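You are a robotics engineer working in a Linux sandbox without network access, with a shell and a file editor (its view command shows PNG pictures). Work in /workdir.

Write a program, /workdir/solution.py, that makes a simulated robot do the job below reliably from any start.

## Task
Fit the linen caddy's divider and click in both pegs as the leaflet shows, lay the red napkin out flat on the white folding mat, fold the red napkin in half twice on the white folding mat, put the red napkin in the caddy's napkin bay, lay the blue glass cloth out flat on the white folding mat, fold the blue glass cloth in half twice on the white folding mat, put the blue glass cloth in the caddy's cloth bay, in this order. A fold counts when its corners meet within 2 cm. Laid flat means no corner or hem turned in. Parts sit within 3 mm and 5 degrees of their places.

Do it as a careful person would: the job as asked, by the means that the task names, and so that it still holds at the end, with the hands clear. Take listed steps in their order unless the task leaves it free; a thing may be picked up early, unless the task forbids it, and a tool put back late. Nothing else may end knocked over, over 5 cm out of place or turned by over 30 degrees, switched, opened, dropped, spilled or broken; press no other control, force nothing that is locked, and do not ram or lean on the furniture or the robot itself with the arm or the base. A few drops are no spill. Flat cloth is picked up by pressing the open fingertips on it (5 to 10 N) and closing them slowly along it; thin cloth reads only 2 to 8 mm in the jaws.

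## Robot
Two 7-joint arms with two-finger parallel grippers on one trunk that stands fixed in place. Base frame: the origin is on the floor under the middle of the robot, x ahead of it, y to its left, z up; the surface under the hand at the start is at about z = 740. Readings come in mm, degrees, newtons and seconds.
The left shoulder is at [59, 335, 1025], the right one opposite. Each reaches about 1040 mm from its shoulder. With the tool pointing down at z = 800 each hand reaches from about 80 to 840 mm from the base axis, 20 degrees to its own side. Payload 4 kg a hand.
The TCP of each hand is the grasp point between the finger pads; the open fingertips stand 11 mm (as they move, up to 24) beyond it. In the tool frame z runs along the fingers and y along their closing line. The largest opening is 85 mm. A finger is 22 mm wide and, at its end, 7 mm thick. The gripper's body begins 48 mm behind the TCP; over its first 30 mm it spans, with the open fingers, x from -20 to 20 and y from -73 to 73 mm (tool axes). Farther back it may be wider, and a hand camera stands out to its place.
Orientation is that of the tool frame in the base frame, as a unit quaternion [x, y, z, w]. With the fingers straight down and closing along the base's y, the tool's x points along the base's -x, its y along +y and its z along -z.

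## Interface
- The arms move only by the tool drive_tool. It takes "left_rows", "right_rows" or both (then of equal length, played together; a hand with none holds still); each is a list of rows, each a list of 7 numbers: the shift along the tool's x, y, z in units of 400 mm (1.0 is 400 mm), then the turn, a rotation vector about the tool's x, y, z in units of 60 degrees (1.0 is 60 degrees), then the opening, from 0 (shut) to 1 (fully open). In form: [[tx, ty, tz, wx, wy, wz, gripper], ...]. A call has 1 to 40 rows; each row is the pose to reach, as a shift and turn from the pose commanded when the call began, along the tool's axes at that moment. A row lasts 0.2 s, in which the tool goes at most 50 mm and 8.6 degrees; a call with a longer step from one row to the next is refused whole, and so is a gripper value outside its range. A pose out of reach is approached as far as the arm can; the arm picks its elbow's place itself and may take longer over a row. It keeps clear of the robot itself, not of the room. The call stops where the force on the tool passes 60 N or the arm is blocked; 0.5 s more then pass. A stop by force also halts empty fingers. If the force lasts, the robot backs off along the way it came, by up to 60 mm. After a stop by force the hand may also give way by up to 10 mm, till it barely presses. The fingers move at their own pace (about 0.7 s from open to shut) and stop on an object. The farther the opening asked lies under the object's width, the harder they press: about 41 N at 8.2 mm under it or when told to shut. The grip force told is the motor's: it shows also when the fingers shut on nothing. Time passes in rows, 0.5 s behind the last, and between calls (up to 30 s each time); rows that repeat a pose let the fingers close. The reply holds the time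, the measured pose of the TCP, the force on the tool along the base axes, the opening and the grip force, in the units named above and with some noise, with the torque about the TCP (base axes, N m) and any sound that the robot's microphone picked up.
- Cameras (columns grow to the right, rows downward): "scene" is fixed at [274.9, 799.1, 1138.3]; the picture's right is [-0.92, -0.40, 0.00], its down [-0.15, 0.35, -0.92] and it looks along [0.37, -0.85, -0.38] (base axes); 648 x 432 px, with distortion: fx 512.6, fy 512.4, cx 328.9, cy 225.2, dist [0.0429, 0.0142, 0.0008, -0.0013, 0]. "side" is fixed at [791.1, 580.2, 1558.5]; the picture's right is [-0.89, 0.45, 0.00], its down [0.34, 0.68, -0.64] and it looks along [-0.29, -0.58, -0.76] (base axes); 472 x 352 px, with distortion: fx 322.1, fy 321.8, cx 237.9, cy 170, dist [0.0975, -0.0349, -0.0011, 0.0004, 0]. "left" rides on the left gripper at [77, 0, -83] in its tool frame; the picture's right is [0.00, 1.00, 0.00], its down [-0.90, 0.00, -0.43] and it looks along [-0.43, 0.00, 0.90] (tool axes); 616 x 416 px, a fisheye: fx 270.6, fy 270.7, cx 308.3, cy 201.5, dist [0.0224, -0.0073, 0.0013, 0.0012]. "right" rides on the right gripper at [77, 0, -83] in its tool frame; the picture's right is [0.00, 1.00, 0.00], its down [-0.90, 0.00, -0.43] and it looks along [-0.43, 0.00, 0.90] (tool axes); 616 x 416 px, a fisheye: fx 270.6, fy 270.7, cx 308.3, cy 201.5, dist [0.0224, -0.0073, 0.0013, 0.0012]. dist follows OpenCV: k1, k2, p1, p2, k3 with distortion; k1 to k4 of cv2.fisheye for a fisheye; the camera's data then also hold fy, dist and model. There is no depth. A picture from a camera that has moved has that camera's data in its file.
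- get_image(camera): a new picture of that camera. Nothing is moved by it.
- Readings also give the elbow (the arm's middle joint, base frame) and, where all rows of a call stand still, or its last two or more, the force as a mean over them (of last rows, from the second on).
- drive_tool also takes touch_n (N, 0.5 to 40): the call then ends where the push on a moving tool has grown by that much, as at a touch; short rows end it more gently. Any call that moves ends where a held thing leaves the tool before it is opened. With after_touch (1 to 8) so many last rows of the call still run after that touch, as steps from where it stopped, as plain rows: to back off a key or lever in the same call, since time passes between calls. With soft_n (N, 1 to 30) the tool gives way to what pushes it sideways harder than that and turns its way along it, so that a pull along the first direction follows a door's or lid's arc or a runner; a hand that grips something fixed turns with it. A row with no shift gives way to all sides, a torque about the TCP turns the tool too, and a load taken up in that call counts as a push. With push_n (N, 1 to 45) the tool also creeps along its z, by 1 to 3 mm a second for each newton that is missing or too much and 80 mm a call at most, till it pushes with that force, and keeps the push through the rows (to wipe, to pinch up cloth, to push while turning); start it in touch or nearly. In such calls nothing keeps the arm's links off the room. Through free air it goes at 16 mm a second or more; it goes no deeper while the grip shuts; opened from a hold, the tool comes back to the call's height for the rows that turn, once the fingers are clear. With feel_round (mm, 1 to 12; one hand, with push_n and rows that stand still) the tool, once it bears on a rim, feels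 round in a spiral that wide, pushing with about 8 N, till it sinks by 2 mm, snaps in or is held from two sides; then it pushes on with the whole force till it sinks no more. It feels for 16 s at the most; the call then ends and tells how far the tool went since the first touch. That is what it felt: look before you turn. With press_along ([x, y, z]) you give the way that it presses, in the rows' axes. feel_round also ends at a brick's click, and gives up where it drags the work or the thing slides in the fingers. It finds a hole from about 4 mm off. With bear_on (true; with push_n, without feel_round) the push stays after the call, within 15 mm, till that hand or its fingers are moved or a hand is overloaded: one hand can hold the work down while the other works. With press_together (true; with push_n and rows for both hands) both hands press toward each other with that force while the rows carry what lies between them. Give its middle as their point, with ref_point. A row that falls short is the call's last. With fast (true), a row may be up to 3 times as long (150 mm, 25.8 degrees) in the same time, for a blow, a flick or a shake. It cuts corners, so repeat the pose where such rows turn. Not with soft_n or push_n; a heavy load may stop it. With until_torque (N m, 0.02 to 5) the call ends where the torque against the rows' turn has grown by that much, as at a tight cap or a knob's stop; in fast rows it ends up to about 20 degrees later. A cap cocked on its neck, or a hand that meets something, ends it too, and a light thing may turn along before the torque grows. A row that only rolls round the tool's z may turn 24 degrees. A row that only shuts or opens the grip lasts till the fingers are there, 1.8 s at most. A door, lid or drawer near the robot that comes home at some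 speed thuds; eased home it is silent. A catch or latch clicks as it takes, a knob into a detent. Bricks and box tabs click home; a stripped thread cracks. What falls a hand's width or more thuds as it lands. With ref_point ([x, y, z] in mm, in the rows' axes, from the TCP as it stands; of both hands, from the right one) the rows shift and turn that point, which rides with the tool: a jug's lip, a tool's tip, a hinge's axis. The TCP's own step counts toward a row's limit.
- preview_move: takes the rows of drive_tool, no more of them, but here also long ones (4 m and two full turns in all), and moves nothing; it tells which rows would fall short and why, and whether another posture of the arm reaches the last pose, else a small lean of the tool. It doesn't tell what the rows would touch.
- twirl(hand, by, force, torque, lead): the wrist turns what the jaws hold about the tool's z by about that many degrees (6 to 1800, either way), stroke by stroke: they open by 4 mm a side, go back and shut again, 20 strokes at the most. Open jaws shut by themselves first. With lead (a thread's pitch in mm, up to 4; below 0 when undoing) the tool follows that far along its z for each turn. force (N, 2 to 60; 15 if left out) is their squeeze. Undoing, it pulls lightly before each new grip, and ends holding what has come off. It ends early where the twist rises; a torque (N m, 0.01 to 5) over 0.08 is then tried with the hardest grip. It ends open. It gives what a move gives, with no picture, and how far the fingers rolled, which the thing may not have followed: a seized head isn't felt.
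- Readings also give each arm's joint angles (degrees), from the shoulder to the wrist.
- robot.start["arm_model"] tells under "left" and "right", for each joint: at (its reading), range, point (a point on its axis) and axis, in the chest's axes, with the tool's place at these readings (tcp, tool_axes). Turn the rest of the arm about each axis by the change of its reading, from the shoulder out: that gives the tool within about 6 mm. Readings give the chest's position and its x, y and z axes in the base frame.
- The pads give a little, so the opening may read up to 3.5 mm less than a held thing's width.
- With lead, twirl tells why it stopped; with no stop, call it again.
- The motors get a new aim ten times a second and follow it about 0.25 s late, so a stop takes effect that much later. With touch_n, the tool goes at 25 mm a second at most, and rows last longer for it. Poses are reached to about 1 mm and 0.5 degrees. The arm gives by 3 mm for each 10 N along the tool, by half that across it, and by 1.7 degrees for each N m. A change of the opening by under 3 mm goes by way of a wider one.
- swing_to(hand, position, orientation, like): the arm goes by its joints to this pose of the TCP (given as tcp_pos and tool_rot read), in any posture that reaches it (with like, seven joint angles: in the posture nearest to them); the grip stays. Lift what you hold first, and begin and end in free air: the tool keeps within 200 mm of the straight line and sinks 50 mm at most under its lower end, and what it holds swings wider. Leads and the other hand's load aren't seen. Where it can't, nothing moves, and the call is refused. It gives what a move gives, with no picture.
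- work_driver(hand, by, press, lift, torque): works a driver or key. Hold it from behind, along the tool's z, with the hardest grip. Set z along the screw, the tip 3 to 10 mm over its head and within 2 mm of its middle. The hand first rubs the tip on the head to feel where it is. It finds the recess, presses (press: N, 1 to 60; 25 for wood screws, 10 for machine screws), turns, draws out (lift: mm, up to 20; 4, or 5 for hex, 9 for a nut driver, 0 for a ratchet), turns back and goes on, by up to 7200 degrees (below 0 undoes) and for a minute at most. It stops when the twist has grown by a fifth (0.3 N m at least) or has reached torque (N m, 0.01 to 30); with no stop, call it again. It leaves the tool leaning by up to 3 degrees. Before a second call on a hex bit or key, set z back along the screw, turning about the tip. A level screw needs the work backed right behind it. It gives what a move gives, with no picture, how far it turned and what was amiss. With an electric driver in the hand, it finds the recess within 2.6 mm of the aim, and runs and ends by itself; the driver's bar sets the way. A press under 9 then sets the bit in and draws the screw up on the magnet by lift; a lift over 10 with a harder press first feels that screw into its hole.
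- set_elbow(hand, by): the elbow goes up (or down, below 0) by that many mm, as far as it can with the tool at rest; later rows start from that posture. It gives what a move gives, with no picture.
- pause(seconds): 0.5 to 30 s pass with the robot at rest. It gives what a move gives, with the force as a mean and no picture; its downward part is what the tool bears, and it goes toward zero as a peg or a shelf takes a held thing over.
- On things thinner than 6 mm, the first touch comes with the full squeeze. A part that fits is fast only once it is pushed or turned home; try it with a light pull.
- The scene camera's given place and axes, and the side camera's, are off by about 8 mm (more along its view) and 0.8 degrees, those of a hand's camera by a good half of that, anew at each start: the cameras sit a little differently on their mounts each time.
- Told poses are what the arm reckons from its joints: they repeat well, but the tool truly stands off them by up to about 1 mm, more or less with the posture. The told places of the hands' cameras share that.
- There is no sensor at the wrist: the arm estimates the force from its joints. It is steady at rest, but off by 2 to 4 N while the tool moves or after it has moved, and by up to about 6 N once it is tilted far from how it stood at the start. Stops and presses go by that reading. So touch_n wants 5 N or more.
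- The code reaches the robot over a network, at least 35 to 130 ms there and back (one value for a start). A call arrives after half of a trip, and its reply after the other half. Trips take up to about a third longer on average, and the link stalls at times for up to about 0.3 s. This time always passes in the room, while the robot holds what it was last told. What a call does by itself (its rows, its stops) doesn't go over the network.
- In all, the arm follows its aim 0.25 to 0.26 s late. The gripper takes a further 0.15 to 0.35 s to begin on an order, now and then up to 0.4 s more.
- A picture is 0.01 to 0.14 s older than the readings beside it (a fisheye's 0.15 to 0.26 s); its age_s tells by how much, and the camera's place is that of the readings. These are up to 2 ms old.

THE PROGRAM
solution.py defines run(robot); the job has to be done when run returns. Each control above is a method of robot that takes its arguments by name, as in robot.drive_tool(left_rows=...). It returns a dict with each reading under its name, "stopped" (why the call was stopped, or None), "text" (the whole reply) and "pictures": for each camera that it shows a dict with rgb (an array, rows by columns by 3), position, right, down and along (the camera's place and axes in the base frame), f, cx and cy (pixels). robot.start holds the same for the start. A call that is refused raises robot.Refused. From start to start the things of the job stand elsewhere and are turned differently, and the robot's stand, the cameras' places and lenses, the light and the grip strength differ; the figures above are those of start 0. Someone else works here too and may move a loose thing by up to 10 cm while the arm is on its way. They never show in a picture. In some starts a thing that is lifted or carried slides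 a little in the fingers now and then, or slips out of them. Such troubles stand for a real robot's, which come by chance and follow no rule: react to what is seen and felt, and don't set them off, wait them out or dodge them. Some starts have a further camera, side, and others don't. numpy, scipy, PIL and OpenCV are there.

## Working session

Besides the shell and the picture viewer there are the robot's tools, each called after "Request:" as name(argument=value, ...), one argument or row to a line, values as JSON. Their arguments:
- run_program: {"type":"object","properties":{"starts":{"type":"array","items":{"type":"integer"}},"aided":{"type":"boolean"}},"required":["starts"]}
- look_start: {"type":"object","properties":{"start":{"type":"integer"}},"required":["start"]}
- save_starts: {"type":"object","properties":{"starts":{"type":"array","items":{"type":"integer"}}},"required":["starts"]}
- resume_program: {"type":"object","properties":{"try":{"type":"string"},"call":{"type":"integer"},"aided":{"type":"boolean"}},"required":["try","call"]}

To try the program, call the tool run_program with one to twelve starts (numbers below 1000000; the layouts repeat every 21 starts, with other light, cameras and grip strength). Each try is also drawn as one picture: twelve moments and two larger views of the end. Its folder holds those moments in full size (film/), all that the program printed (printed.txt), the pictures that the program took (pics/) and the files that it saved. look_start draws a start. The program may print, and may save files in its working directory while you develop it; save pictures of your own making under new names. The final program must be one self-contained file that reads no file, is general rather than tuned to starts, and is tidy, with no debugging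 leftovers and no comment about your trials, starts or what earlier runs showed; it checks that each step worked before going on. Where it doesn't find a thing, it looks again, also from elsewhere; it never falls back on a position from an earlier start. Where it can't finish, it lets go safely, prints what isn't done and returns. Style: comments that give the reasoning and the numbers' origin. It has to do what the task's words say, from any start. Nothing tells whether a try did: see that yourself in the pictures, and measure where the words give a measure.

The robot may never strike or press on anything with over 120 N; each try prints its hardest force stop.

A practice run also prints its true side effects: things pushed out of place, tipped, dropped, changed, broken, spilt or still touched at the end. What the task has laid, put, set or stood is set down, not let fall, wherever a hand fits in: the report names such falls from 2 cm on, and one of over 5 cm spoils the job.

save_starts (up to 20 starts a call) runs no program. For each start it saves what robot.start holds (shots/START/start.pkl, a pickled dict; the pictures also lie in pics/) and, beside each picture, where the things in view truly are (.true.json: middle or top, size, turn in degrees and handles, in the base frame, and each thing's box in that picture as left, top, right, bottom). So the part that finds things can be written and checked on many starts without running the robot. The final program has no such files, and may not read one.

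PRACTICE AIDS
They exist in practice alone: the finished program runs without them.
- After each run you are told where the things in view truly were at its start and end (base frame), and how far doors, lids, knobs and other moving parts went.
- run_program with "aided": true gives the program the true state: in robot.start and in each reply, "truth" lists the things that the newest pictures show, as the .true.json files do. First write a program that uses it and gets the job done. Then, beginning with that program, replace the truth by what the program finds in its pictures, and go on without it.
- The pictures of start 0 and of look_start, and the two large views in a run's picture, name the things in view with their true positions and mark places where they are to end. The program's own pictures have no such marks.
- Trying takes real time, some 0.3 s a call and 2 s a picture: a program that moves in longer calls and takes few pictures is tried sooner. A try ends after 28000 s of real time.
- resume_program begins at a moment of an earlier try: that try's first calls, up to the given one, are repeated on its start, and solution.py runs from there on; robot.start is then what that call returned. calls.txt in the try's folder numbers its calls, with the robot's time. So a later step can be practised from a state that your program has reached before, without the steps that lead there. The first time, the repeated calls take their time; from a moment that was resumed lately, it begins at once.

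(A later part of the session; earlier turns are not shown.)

View /workdir/view/a.png

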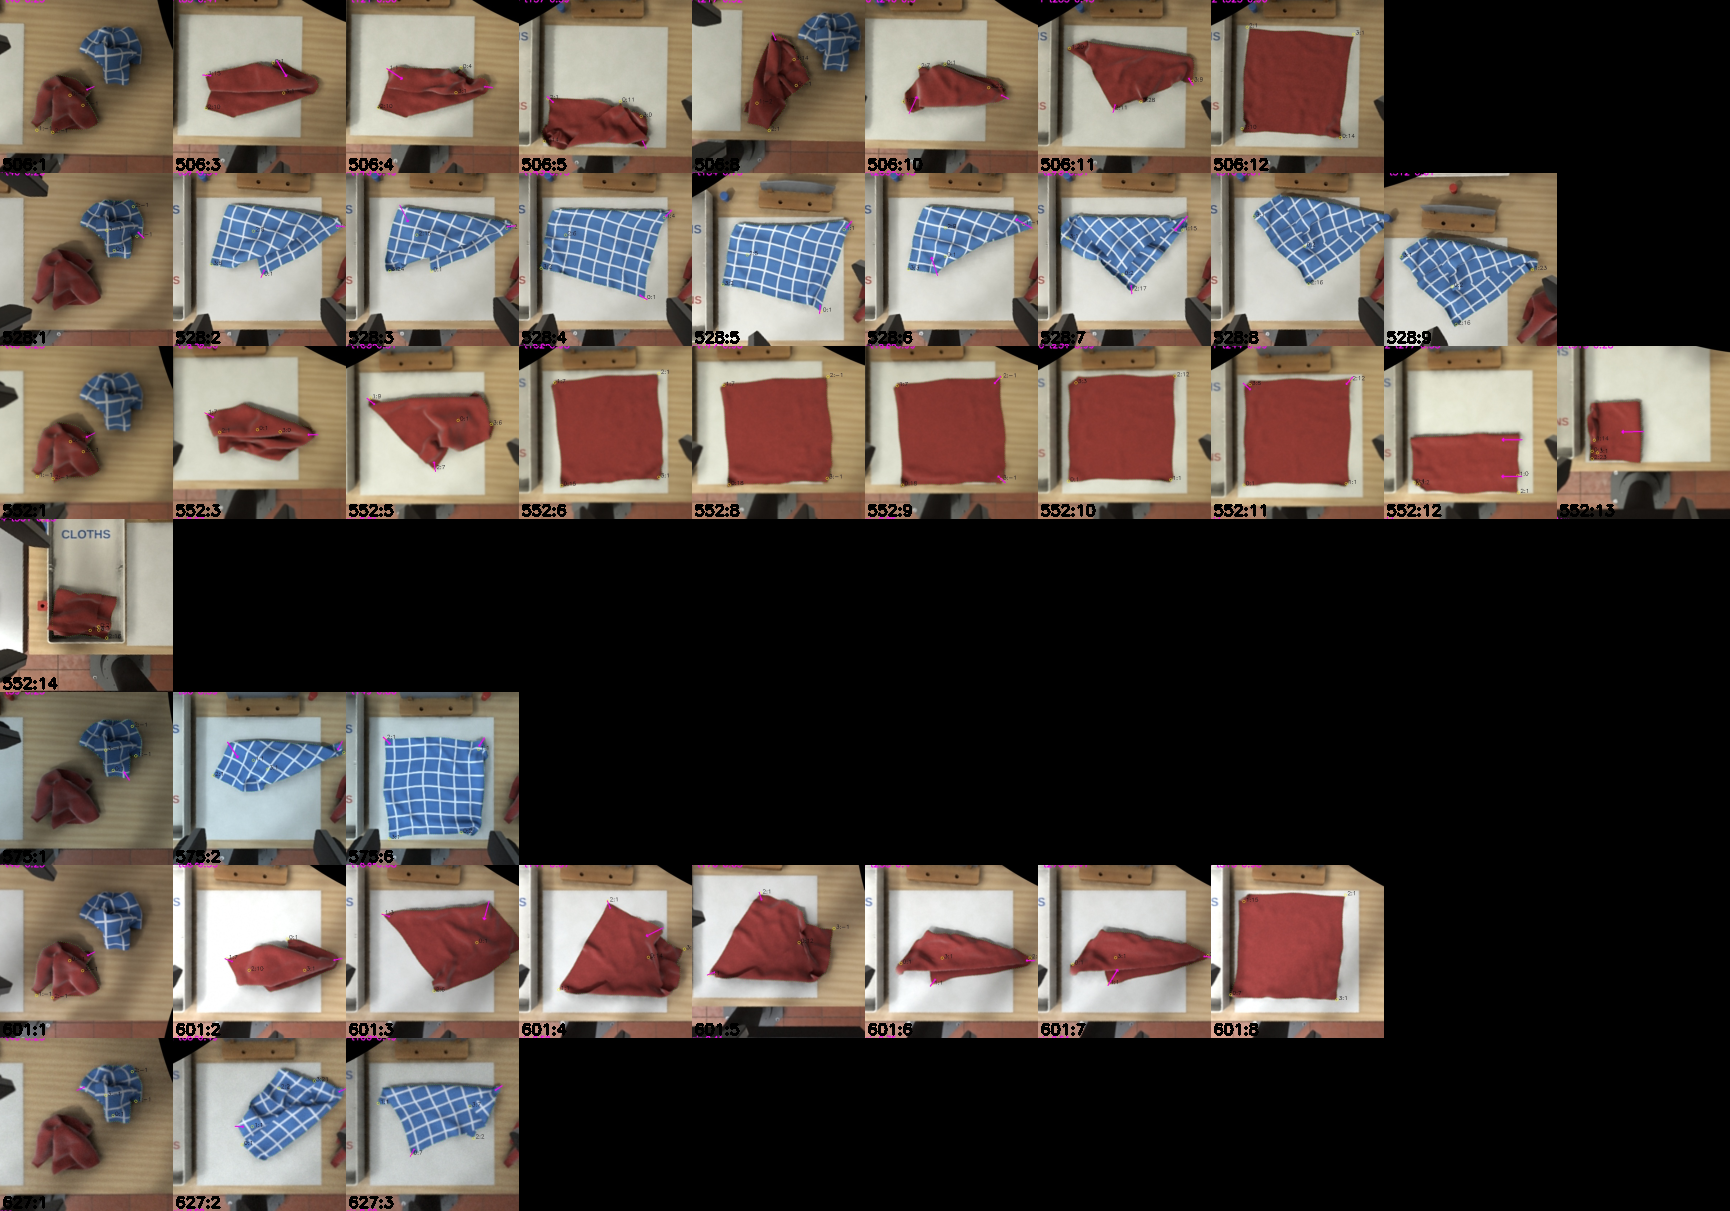

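```bash
cd /workdir; ls; wc -l src/*.py dev/devhead.py
```

```text
__pycache__
dev
log.txt
pics
runs
shots
solution.py
src
src_v1
src_v2
src_v3
start0
view
   118 src/10_geometry.py
   348 src/20_motion.py
   168 src/30_eyes.py
   183 src/40_find.py
    84 src/50_bench.py
   193 src/60_parts.py
   104 src/70_outline.py
   214 src/75_hands.py
   270 src/80_cloth.py
   155 src/85_fold.py
   121 dev/devhead.py
  1958 total
```

```bash
cd /workdir; cat src/10_geometry.py src/20_motion.py
```

```text
import collections
import itertools

import numpy as np
import cv2
from scipy import ndimage, optimize
from scipy.spatial.transform import Rotation

HANDS = ('left', 'right')
UP = np.array([0.0, 0.0, 1.0])


# ---------------------------------------------------------------- geometry

def unit(v):
    v = np.asarray(v, float)
    return v / (np.linalg.norm(v, axis=-1, keepdims=True) + 1e-12)


def heading(degrees):
    """Level unit vector; 0 is straight ahead, 90 is the robot's left."""
    return np.array([np.cos(np.radians(degrees)), np.sin(np.radians(degrees)), 0.0])


def bearing(v):
    return float(np.degrees(np.arctan2(v[1], v[0])))


def wrap(degrees, period=360.0):
    return (degrees + period / 2) % period - period / 2


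def at(point, z):
    return np.array([point[0], point[1], z], float)


def grid(*values):
    return np.stack(np.meshgrid(*values, indexing='ij'), -1).reshape(-1, len(values)).astype(float)


def length(v):
    return np.linalg.norm(v, axis=-1)


def angle(a, b):
    return np.degrees(np.arccos(np.clip((unit(a) * unit(b)).sum(-1), -1, 1)))


def turn(axis, degrees):
    cross, radians = np.cross(np.eye(3), unit(axis)), np.radians(degrees)[..., None, None]
    return np.eye(3) + np.sin(radians) * cross + (1 - np.cos(radians)) * (cross @ cross)


def tool(yaw, lean=0.0):
    """Tool axes with the fingers down and the camera on the side `yaw`.

    `lean` swings the fingertips toward that side. It turns about the closing line, so both
    fingertips stay at one height."""
    return turn(UP, yaw) @ turn([0, 1, 0], -lean) @ np.diag([1.0, -1.0, -1.0])


def leaning(yaw, lean):
    """Like tool(), with the fingertips swung along a level vector whose length is in degrees."""
    return Rotation.from_rotvec(np.radians(np.cross(lean, UP))).as_matrix() @ tool(yaw)


def yaw_and_lean(axes):
    """The inverse of leaning()."""
    level = at(axes[:, 2], 0)
    lean = unit(level) * np.degrees(np.arctan2(np.linalg.norm(level), -axes[2, 2]))
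    return bearing(Rotation.from_rotvec(np.radians(np.cross(UP, lean))).apply(axes[:, 0])), lean


def project(cam, points):
    """Pixels at which a camera shows points of the base frame."""
    d = np.asarray(points, float) - cam['position']
    x, y, z = d @ cam['right'], d @ cam['down'], d @ cam['along']
    k = cam['dist']
    if cam['model'] == 'fisheye':
        r = np.hypot(x, y) + 1e-9
        t = np.arctan2(r, z)
        t2 = t * t
        s = t * (1 + t2 * (k[0] + t2 * (k[1] + t2 * (k[2] + t2 * k[3])))) / r
        u, v = x * s, y * s
    else:
        z = np.maximum(z, 1e-3)
        x, y = np.clip(x / z, -2, 2), np.clip(y / z, -2, 2)
        r2 = x * x + y * y
        s = 1 + r2 * (k[0] + r2 * (k[1] + r2 * k[4]))
        u = x * s + 2 * k[2] * x * y + k[3] * (r2 + 2 * x * x)
        v = y * s + k[2] * (r2 + 2 * y * y) + 2 * k[3] * x * y
    return np.stack([cam['f'] * u + cam['cx'], cam['fy'] * v + cam['cy']], -1)


def rays(cam, pixels):
    """Unit directions in the base frame along which pixels look."""
    pixels = np.asarray(pixels, float)
    flat = pixels.reshape(-1, 2)
    x, y = (flat[:, 0] - cam['cx']) / cam['f'], (flat[:, 1] - cam['cy']) / cam['fy']
    k = cam['dist']
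    if cam['model'] == 'fisheye':
        r = np.hypot(x, y) + 1e-12
        t = r
        for _ in range(6):
            t2 = t * t
            t = r / (1 + t2 * (k[0] + t2 * (k[1] + t2 * (k[2] + t2 * k[3]))))
        d = np.stack([np.sin(t) * x / r, np.sin(t) * y / r, np.cos(t)], -1)
    else:
        q = cv2.undistortPoints(np.stack([x, y], -1)[:, None], np.eye(3), np.array(k, float))[:, 0]
        d = unit(np.c_[q, np.ones(len(q))])
    return (d @ np.array([cam['right'], cam['down'], cam['along']])).reshape(*pixels.shape[:-1], 3)


def on_level(cam, pixels, z):
    """Where pixels meet the level plane at height z."""
    d = rays(cam, pixels)
    return cam['position'] + d * ((z - cam['position'][2]) / np.minimum(d[..., 2], -1e-3))[..., None]


# ---------------------------------------------------------------- arms

TIP = 23.5  # the fingertips' distance beyond the TCP at openings up to 40 mm
CAMERA = np.array([77.0, 0.0, -83.0])  # a hand camera's place in its tool frame


class Setback(Exception):
    """A step went wrong; the hands let go, and it is tried again from a new look."""


class Unreached(Setback):
    """An arm can't go the way that was asked."""


def clearance(place, axes, opening, obstacles):
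    """The least distance from the hand to obstacles, given as (one end, other end, radius, top)."""
    gap = opening / 2
    sections = [(11, gap, TIP), (11, gap + 7, TIP), (11, gap + 8, 10), (12, gap + 9, 2), (12, gap + 10, -5), (16, gap + 18, -12),
                (18, gap + 22, -20), (19, gap + 27, -33), (20, gap + 32, -48), (20, 0, -48), (38, 45, -78), (38, 0, -78)]
    points = np.array([(a * x, b * y, z) for x, y, z in sections for a in (-1, 1) for b in (-1, 1)]
                      + [CAMERA + (x, y, z) for x in (-14, 14) for y in (-20, 20) for z in (-14, 14)])
    points = points @ np.swapaxes(axes, -1, -2) + place[..., None, :]
    least = np.full(place.shape[:-1], np.inf)
    for one, other, radius, top in obstacles:
        line, offsets = (other - one)[:2], (points - one)[..., :2]
        share = np.clip(offsets @ line / (line @ line + 1e-9), 0, 1)
        beside = length(offsets - share[..., None] * line) - radius
        least = np.minimum(least, np.maximum(beside, points[..., 2] - top).min(-1))
    return least


class ArmModel:
    """The joint chain of robot.start['arm_model'], used to judge reach and to name postures."""

    def __init__(self, model, chest, chest_axes):
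        axes = np.array(chest_axes, float).T
        self.points = np.array(model['point']) @ axes.T + chest
        self.axes = unit(np.array(model['axis']) @ axes.T)
        self.rest = np.array(model['at'], float)
        self.limits = np.array(model['range'], float)
        self.tcp = axes @ model['tcp'] + chest
        self.tool = axes @ np.array(model['tool_axes']).T
        self.shoulder = at(self.points[0], self.points[1][2])
        self.upper = np.linalg.norm(self.points[3] - self.points[1])
        self.fore = np.linalg.norm(self.points[5] - self.points[3])
        self.hand = np.linalg.norm(self.tcp - self.points[5])

    def forward(self, angles):
        """Tool place, tool axes and Jacobian (mm and radians) at these joint angles."""
        rot, shift, points, axes = np.eye(3), np.zeros(3), [], []
        steps = Rotation.from_rotvec(self.axes * np.radians(angles - self.rest)[:, None]).as_matrix()
        for point, axis, step in zip(self.points, self.axes, steps):
            points.append(rot @ point + shift)
            axes.append(rot @ axis)
            shift = shift + rot @ (point - step @ point)
            rot = rot @ step
        tcp = rot @ self.tcp + shift
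        return tcp, rot @ self.tool, np.r_[np.cross(axes, tcp - np.array(points)).T, np.array(axes).T]

    def posture(self, place, axes):
        """Elbow-up joint angles for a pose: the posture with the most room to every joint limit."""
        way = bearing(place - self.hand * axes[:, 2] - self.shoulder)
        angles = np.array([way * self.axes[0][2], 40.0, 0.0, 80.0, 0.0, 50.0, 0.0])
        weight = np.array([1, 1, 1, 300, 300, 300.0])
        for _ in range(60):
            tcp, rot, jacobian = self.forward(angles)
            miss = np.r_[place - tcp, Rotation.from_matrix(axes @ rot.T).as_rotvec()] * weight
            if np.linalg.norm(miss) < 0.5:
                break
            jacobian = jacobian * weight[:, None]
            jacobian[:, 2] = 0  # the upper arm doesn't roll, which keeps the elbow on top
            step = np.degrees(jacobian.T @ np.linalg.solve(jacobian @ jacobian.T + 400 * np.eye(6), miss))
            angles = np.clip(angles + step * min(1, 25 / np.abs(step).max()), *self.limits.T)
        return angles

    def elbow(self, wrist):
        """Where the elbow is when it stays on top."""
        span, line = length(wrist - self.shoulder)[..., None], unit(wrist - self.shoulder)
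        along = np.clip((self.upper ** 2 - self.fore ** 2 + span ** 2) / (2 * span), -self.upper, self.upper)
        return self.shoulder + along * line + np.sqrt(self.upper ** 2 - along ** 2) * unit(UP - line[..., 2:] * line)

    def wrist(self, place, axes):
        """The wrist's place and the angles of its three joints, the first of them without its sign."""
        wrist = place - self.hand * axes[..., 2]
        forearm = wrist - self.elbow(wrist)
        hinge = np.cross(axes[..., 2], forearm)
        return (wrist, angle(hinge, np.cross(wrist - self.shoulder, UP)), angle(forearm, axes[..., 2]),
                np.degrees(np.arctan2((hinge * axes[..., 0]).sum(-1), (hinge * axes[..., 1]).sum(-1))))

    def slack(self, place, axes):
        """How comfortably poses are reached, in mm (a degree counts as 3 mm); below 0 they aren't."""
        wrist, twist, bend, roll = self.wrist(place, axes)
        span, trunk = length(wrist - self.shoulder), np.hypot(wrist[..., 0], np.maximum(wrist[..., 2] - self.shoulder[2], 0))
        ahead = ((self.elbow(wrist) - self.shoulder) * unit((wrist - self.shoulder) * [1, 1, 0])).sum(-1)
        # The elbow's limit of 145 degrees leaves a span of 245 mm, an upright upper arm and a straight
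        # wrist are singular, and the two roll joints end at 175 degrees.
        return np.minimum.reduce([self.upper + self.fore - 10 - span, span - 265, trunk - 200, ahead - 50, 3 * (112 - bend),
                                  3 * (bend - 20), 3 * (160 - np.abs(roll)), 3 * (120 - twist)])

    def balls(self, place, axes):
        """The arm at a pose as balls (x, y, z, radius): fingers, knuckles, camera, hand and links."""
        hand = np.array([(0, 20, 10, 14), (0, -20, 10, 14), (0, 32, -35, 22), (0, -32, -35, 22), (*CAMERA, 25)]
                        + [(0, 0, -z, 45) for z in range(100, 311, 70)], float)
        hand[:, :3] = hand[:, :3] @ axes.T + place
        elbow = self.elbow(hand[-1, :3])
        links = np.r_[np.linspace(hand[-1, :3], elbow, 6), np.linspace(elbow, self.shoulder, 7)]
        return np.r_[hand, np.insert(links, 3, 48, axis=1)]

    def outward(self, place):
        return unit(at(np.asarray(place) - self.shoulder, 0))

    def unwound(self, yaw, place):
        """A yaw as the last joint has to reach it: its dead zone is with the camera toward the shoulder."""
        way = bearing(self.outward(place))
        return way + wrap(yaw - way)

    def eased(self, points, axes, ahead=0.0):
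        """These axes, leaned as little as it takes to bring the spot `ahead` of the TCP to all of the points."""
        leans = np.arange(-48, 49, 4.0)
        turned = turn(np.cross(self.outward(points[-1]), UP), leans) @ axes
        slack = np.min([self.slack(point - ahead * turned[..., 2], turned) for point in points], 0)
        return turned[np.argmax(np.minimum(slack, 5) - 0.2 * np.abs(leans))]

    def easy(self, point, yaw, ahead=0.0, liked=0.0):
        """The pose nearest to upright that brings the spot `ahead` of the TCP to a point with room to spare."""
        def pose(lean):
            axes = leaning(yaw, lean * self.outward(point))
            return point - ahead * axes[:, 2], axes
        return pose(max(np.arange(-45, 66, 3.0), key=lambda a: min(self.slack(*pose(a)), 25) - 0.1 * abs(a - liked)))


class Robot:
    """The robot's controls in terms of poses in the base frame; openings are in mm."""

    FULL = 85.0

    def __init__(self, robot):
        self.api = robot
        self.state = dict(robot.start)
        chest = np.array(self.state['chest position'], float)
        self.arm = {h: ArmModel(self.state['arm_model'][h], chest, self.state['chest axes']) for h in HANDS}
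        self.asked = {h: min(self.FULL, self.opening(h)) for h in HANDS}
        self.empty = {h: 0.0 for h in HANDS}  # what the jaws read when shut on nothing

    def place(self, hand):
        return np.array(self.state[hand + '_tcp_pos'], float)

    def axes(self, hand):
        return Rotation.from_quat(self.state[hand + '_tool_rot']).as_matrix()

    def opening(self, hand):
        return float(self.state[hand + '_opening'])

    def force(self, hand):
        return np.array(self.state[hand + '_contact_force'], float)

    def tips(self, hand):
        return self.place(hand) + TIP * self.axes(hand)[:, 2]

    def holding(self, hand):
        """The very tip of a cloth, the least that is ever held, adds 0.7 mm to what empty jaws read."""
        return self.asked[hand] == 0 and self.opening(hand) > self.empty[hand] + 0.45

    def gap(self, left, right):
        """The room between the two arms at these poses."""
        a, b = self.arm['left'].balls(*left[:2]), self.arm['right'].balls(*right[:2])
        return (length(a[:, None, :3] - b[:, :3]) - a[:, 3:] - b[:, 3]).min()

    def note(self, reply):
        self.state.update(reply)
        return reply

    def pause(self, seconds):
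        return self.note(self.api.pause(seconds=seconds))

    def picture(self, camera):
        return self.note(self.api.get_image(camera=camera))['pictures'][camera]

    def rows(self, paths):
        """drive_tool's rows for lists of (place, axes, opening), for one hand or both together."""
        rows = {}
        for hand, path in paths.items():
            place, axes = self.place(hand), self.axes(hand)
            rows[hand + '_rows'] = [[*(axes.T @ (p - place) / 400).tolist(),
                                     *(np.degrees(Rotation.from_matrix(axes.T @ r).as_rotvec()) / 60).tolist(),
                                     float(np.clip((width or 0) / self.FULL, 0, 1))] for p, r, width in path]
        return rows

    def reaches(self, paths):
        """Whether the robot itself finds that these poses can be passed in turn."""
        reply = self.api.preview_move(**self.rows(paths))
        if 'every row is in reach' not in reply['text']: print('  PREVIEW', reply['text'][:260].replace('\n', ' | '))  #DEV
        return 'every row is in reach' in reply['text']

    def drive(self, paths, **options):
        reply = self.note(self.api.drive_tool(**self.rows(paths), **options))
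        self.asked.update({hand: path[-1][2] for hand, path in paths.items()})
        reply['short'] = any('out of reach' in key for key in reply)
        if reply['short']: print('SHORT', [(k, v) for k, v in reply.items() if 'out of reach' in k], {h[0]: np.round(reply[h + '_joint angles']).astype(int).tolist() for h in paths})  #DEV
        return reply

    @staticmethod
    def between(start, goal, count, arm=None):
        """Rows from one pose to the next. The yaw goes the short way, or as the last joint of `arm` allows."""
        (yaw0, lean0), (yaw1, lean1) = yaw_and_lean(start[1]), yaw_and_lean(goal[1])
        if arm is None or abs(wrap(yaw1 - yaw0)) < 30:
            yaw1 = yaw0 + wrap(yaw1 - yaw0)
        else:
            yaw0, yaw1 = arm.unwound(yaw0, start[0]), arm.unwound(yaw1, goal[0])
        return [(start[0] + (goal[0] - start[0]) * s, leaning(yaw0 + (yaw1 - yaw0) * s, lean0 + (lean1 - lean0) * s),
                 goal[2]) for s in np.arange(1, count + 1) / count]

    @staticmethod
    def longest_row(start, rows, step):
        """The longest of these rows as a share of what a row may be (8.6 degrees, less a margin)."""
        return max(max(np.linalg.norm(b[0] - a[0]) / step, np.degrees(Rotation.from_matrix(a[1].T @ b[1]).magnitude()) / 8.2)
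                   for a, b in zip([start] + rows, rows))

    def go(self, ways, step=45.0, rest=0, **options):
        """Move through waypoints (place, axes, opening) on straight lines; None keeps a value.

        Two hands pass their waypoints together. `rest` rows stand still at the end."""
        now = {h: self.pose(h) for h in ways}
        legs = []
        for leg in zip(*ways.values()):
            now = {h: tuple(old if new is None else new for old, new in zip(now[h], point))
                   for h, point in zip(ways, leg)}
            legs.append(now)
        while True:
            now = first = {h: self.pose(h) for h in ways}
            rows = []
            for index, goals in enumerate(legs):
                count = 1
                while True:
                    part = {h: self.between(now[h], goals[h], count) for h in ways}
                    excess = max(self.longest_row(now[h], part[h], step) for h in ways)
                    if excess <= 1:
                        break
                    count = int(np.ceil(count * excess))
                rows += [(index, {h: part[h][k] for h in ways}) for k in range(count)]
                now = goals
            rows += rows[-1:] * rest
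            # A call has 40 rows at most, and a turn vector is unique only below 180 degrees.
            count = next((k for k, (_, row) in enumerate(rows[:40]) if any(
                Rotation.from_matrix(first[h][1].T @ row[h][1]).magnitude() > np.radians(170) for h in ways)), 40)
            held = [h for h in HANDS if self.holding(h)]
            reply = self.drive({h: [row[h] for _, row in rows[:count]] for h in ways}, **options)
            if 'left the tool' in (reply['stopped'] or ''):
                # Cloth that only brushed the fingers ends a call too, so it is the jaws that tell.
                self.pause(0.7)
                if any(self.asked[h] == 0 and not self.holding(h) for h in held):
                    raise Setback('it slid from the fingers')
                legs = legs[min(rows, key=lambda row: sum(length(row[1][h][0] - self.place(h)) for h in ways))[0]:]
                print('  (left the tool, going on)')  #DEV
                continue
            if reply['stopped'] and 'touch_n' not in options:
                raise Setback(reply['stopped'])
            if reply['short'] and any(np.linalg.norm(self.place(h) - legs[-1][h][0]) > 6 for h in ways):
                raise Unreached('a pose is out of reach')
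            if count >= len(rows) or reply['stopped'] or reply['short']:
                return reply
            legs = legs[rows[count][0]:]

    def move(self, hand, place=None, axes=None, opening=None, **options):
        place = None if place is None else np.asarray(place, float)
        return self.go({hand: [(place, axes, opening)]}, **options)

    def pose(self, hand):
        return self.place(hand), self.axes(hand), self.asked[hand]

    def route(self, hand, goal, level):
        """Waypoints up to a level, across and down to a goal, leaned as little as the arm's reach demands."""
        arm, start = self.arm[hand], self.pose(hand)
        goal = tuple(old if new is None else new for old, new in zip(start, goal))
        first, last = ((at(place, max(place[2], level)), axes, opening) for place, axes, opening in (start, goal))
        return [(place, arm.eased([place], axes), opening)
                for place, axes, opening in [first] + self.between(first, last, 5, arm)] + [goal]

    def travel(self, goals, rest=0, level=880.0):
        """Take hands to poses (place, axes, opening) over the top of everything on the table."""
        routes = {h: self.route(h, goal, level) for h, goal in goals.items()}
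        orders = [[tuple(routes)]] + [[HANDS[:1], HANDS[1:]], [HANDS[1:], HANDS[:1]]] * (len(routes) == 2)

        def room(order):
            now, least = {h: self.pose(h) for h in HANDS}, 35
            for hands, k in itertools.product(order, range(7)):
                now.update({h: routes[h][k] for h in hands})
                least = min(least, self.gap(now['left'], now['right']))
            return least

        try:
            if any(self.wound(h) for h in routes):
                raise Unreached('an arm is wound up')
            for hands in max(orders, key=room):
                self.go({h: routes[h] for h in hands}, rest=rest)
            return
        except Setback as trouble:
            print('travel:', trouble)  #DEV
            if not isinstance(trouble, Unreached):
                raise
        # The straight way leads past a joint's end or the other arm, so each arm goes by its joints.
        for hand, route in routes.items():
            if self.place(hand)[2] < level:
                self.drive({hand: [(self.place(hand) + rise * UP, *self.pose(hand)[1:]) for rise in (40, 80, 120)]})
        for hand, route in routes.items():
            if not self.swing(hand, at(route[-2][0], max(route[-2][0][2], level + 60)), route[-2][1]):
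                raise Setback('the %s arm finds no way' % hand)
        self.go({h: route[-1:] for h, route in routes.items()}, rest=rest)

    def wound(self, hand):
        """Whether the shoulder or the wrist has flipped over, which leaves their joints little room."""
        return np.abs(self.state[hand + '_joint angles'])[[0, 2, 4]].max() > 125

    def parked(self, hand):
        """A pose out to the hand's own side, clear of everything that the other arm does."""
        side = 1 if hand == 'left' else -1
        return np.array([470.0, side * 530, 960]), tool(side * 20, 10), None

    def viewing(self, hand, target, height, yaws=None, back=0.0):
        """A pose whose camera looks at a target from `height`, from as little behind it as the arm allows."""
        arm = self.arm[hand]
        way = bearing(arm.outward(target))
        options = []
        for yaw in way + np.arange(-90, 91, 30) if yaws is None else yaws:
            for behind in back + np.arange(0, 1.1 * height, 20):
                # At a lean of 17 degrees, straight down lies in the middle of the picture's free part.
                axes = tool(yaw, 17 + np.degrees(np.arctan2(behind, height)))
                place = target + height * UP - behind * heading(yaw) - axes @ CAMERA
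                options.append((min(arm.slack(place, axes), 20) - 0.05 * behind - 0.02 * abs(wrap(yaw - way)), place, axes))
        return (*max(options, key=lambda option: option[0])[1:], self.FULL)

    def push(self, hand, force, **options):
        """Push straight down from where the hand is."""
        return self.drive({hand: [self.pose(hand)] * 3}, push_n=force,
                          press_along=(self.axes(hand).T @ -UP).tolist(), **options)

    def swing(self, hand, place, axes):
        """Go by the joints into the elbow-up posture; False if the robot finds no way."""
        try:
            self.note(self.api.swing_to(hand=hand, position=[float(v) for v in place],
                                        orientation=Rotation.from_matrix(axes).as_quat().tolist(),
                                        like=self.arm[hand].posture(np.asarray(place, float), axes).tolist()))
        except self.api.Refused as e:
            print('swing refused', e)  #DEV
            return False
        return True
```

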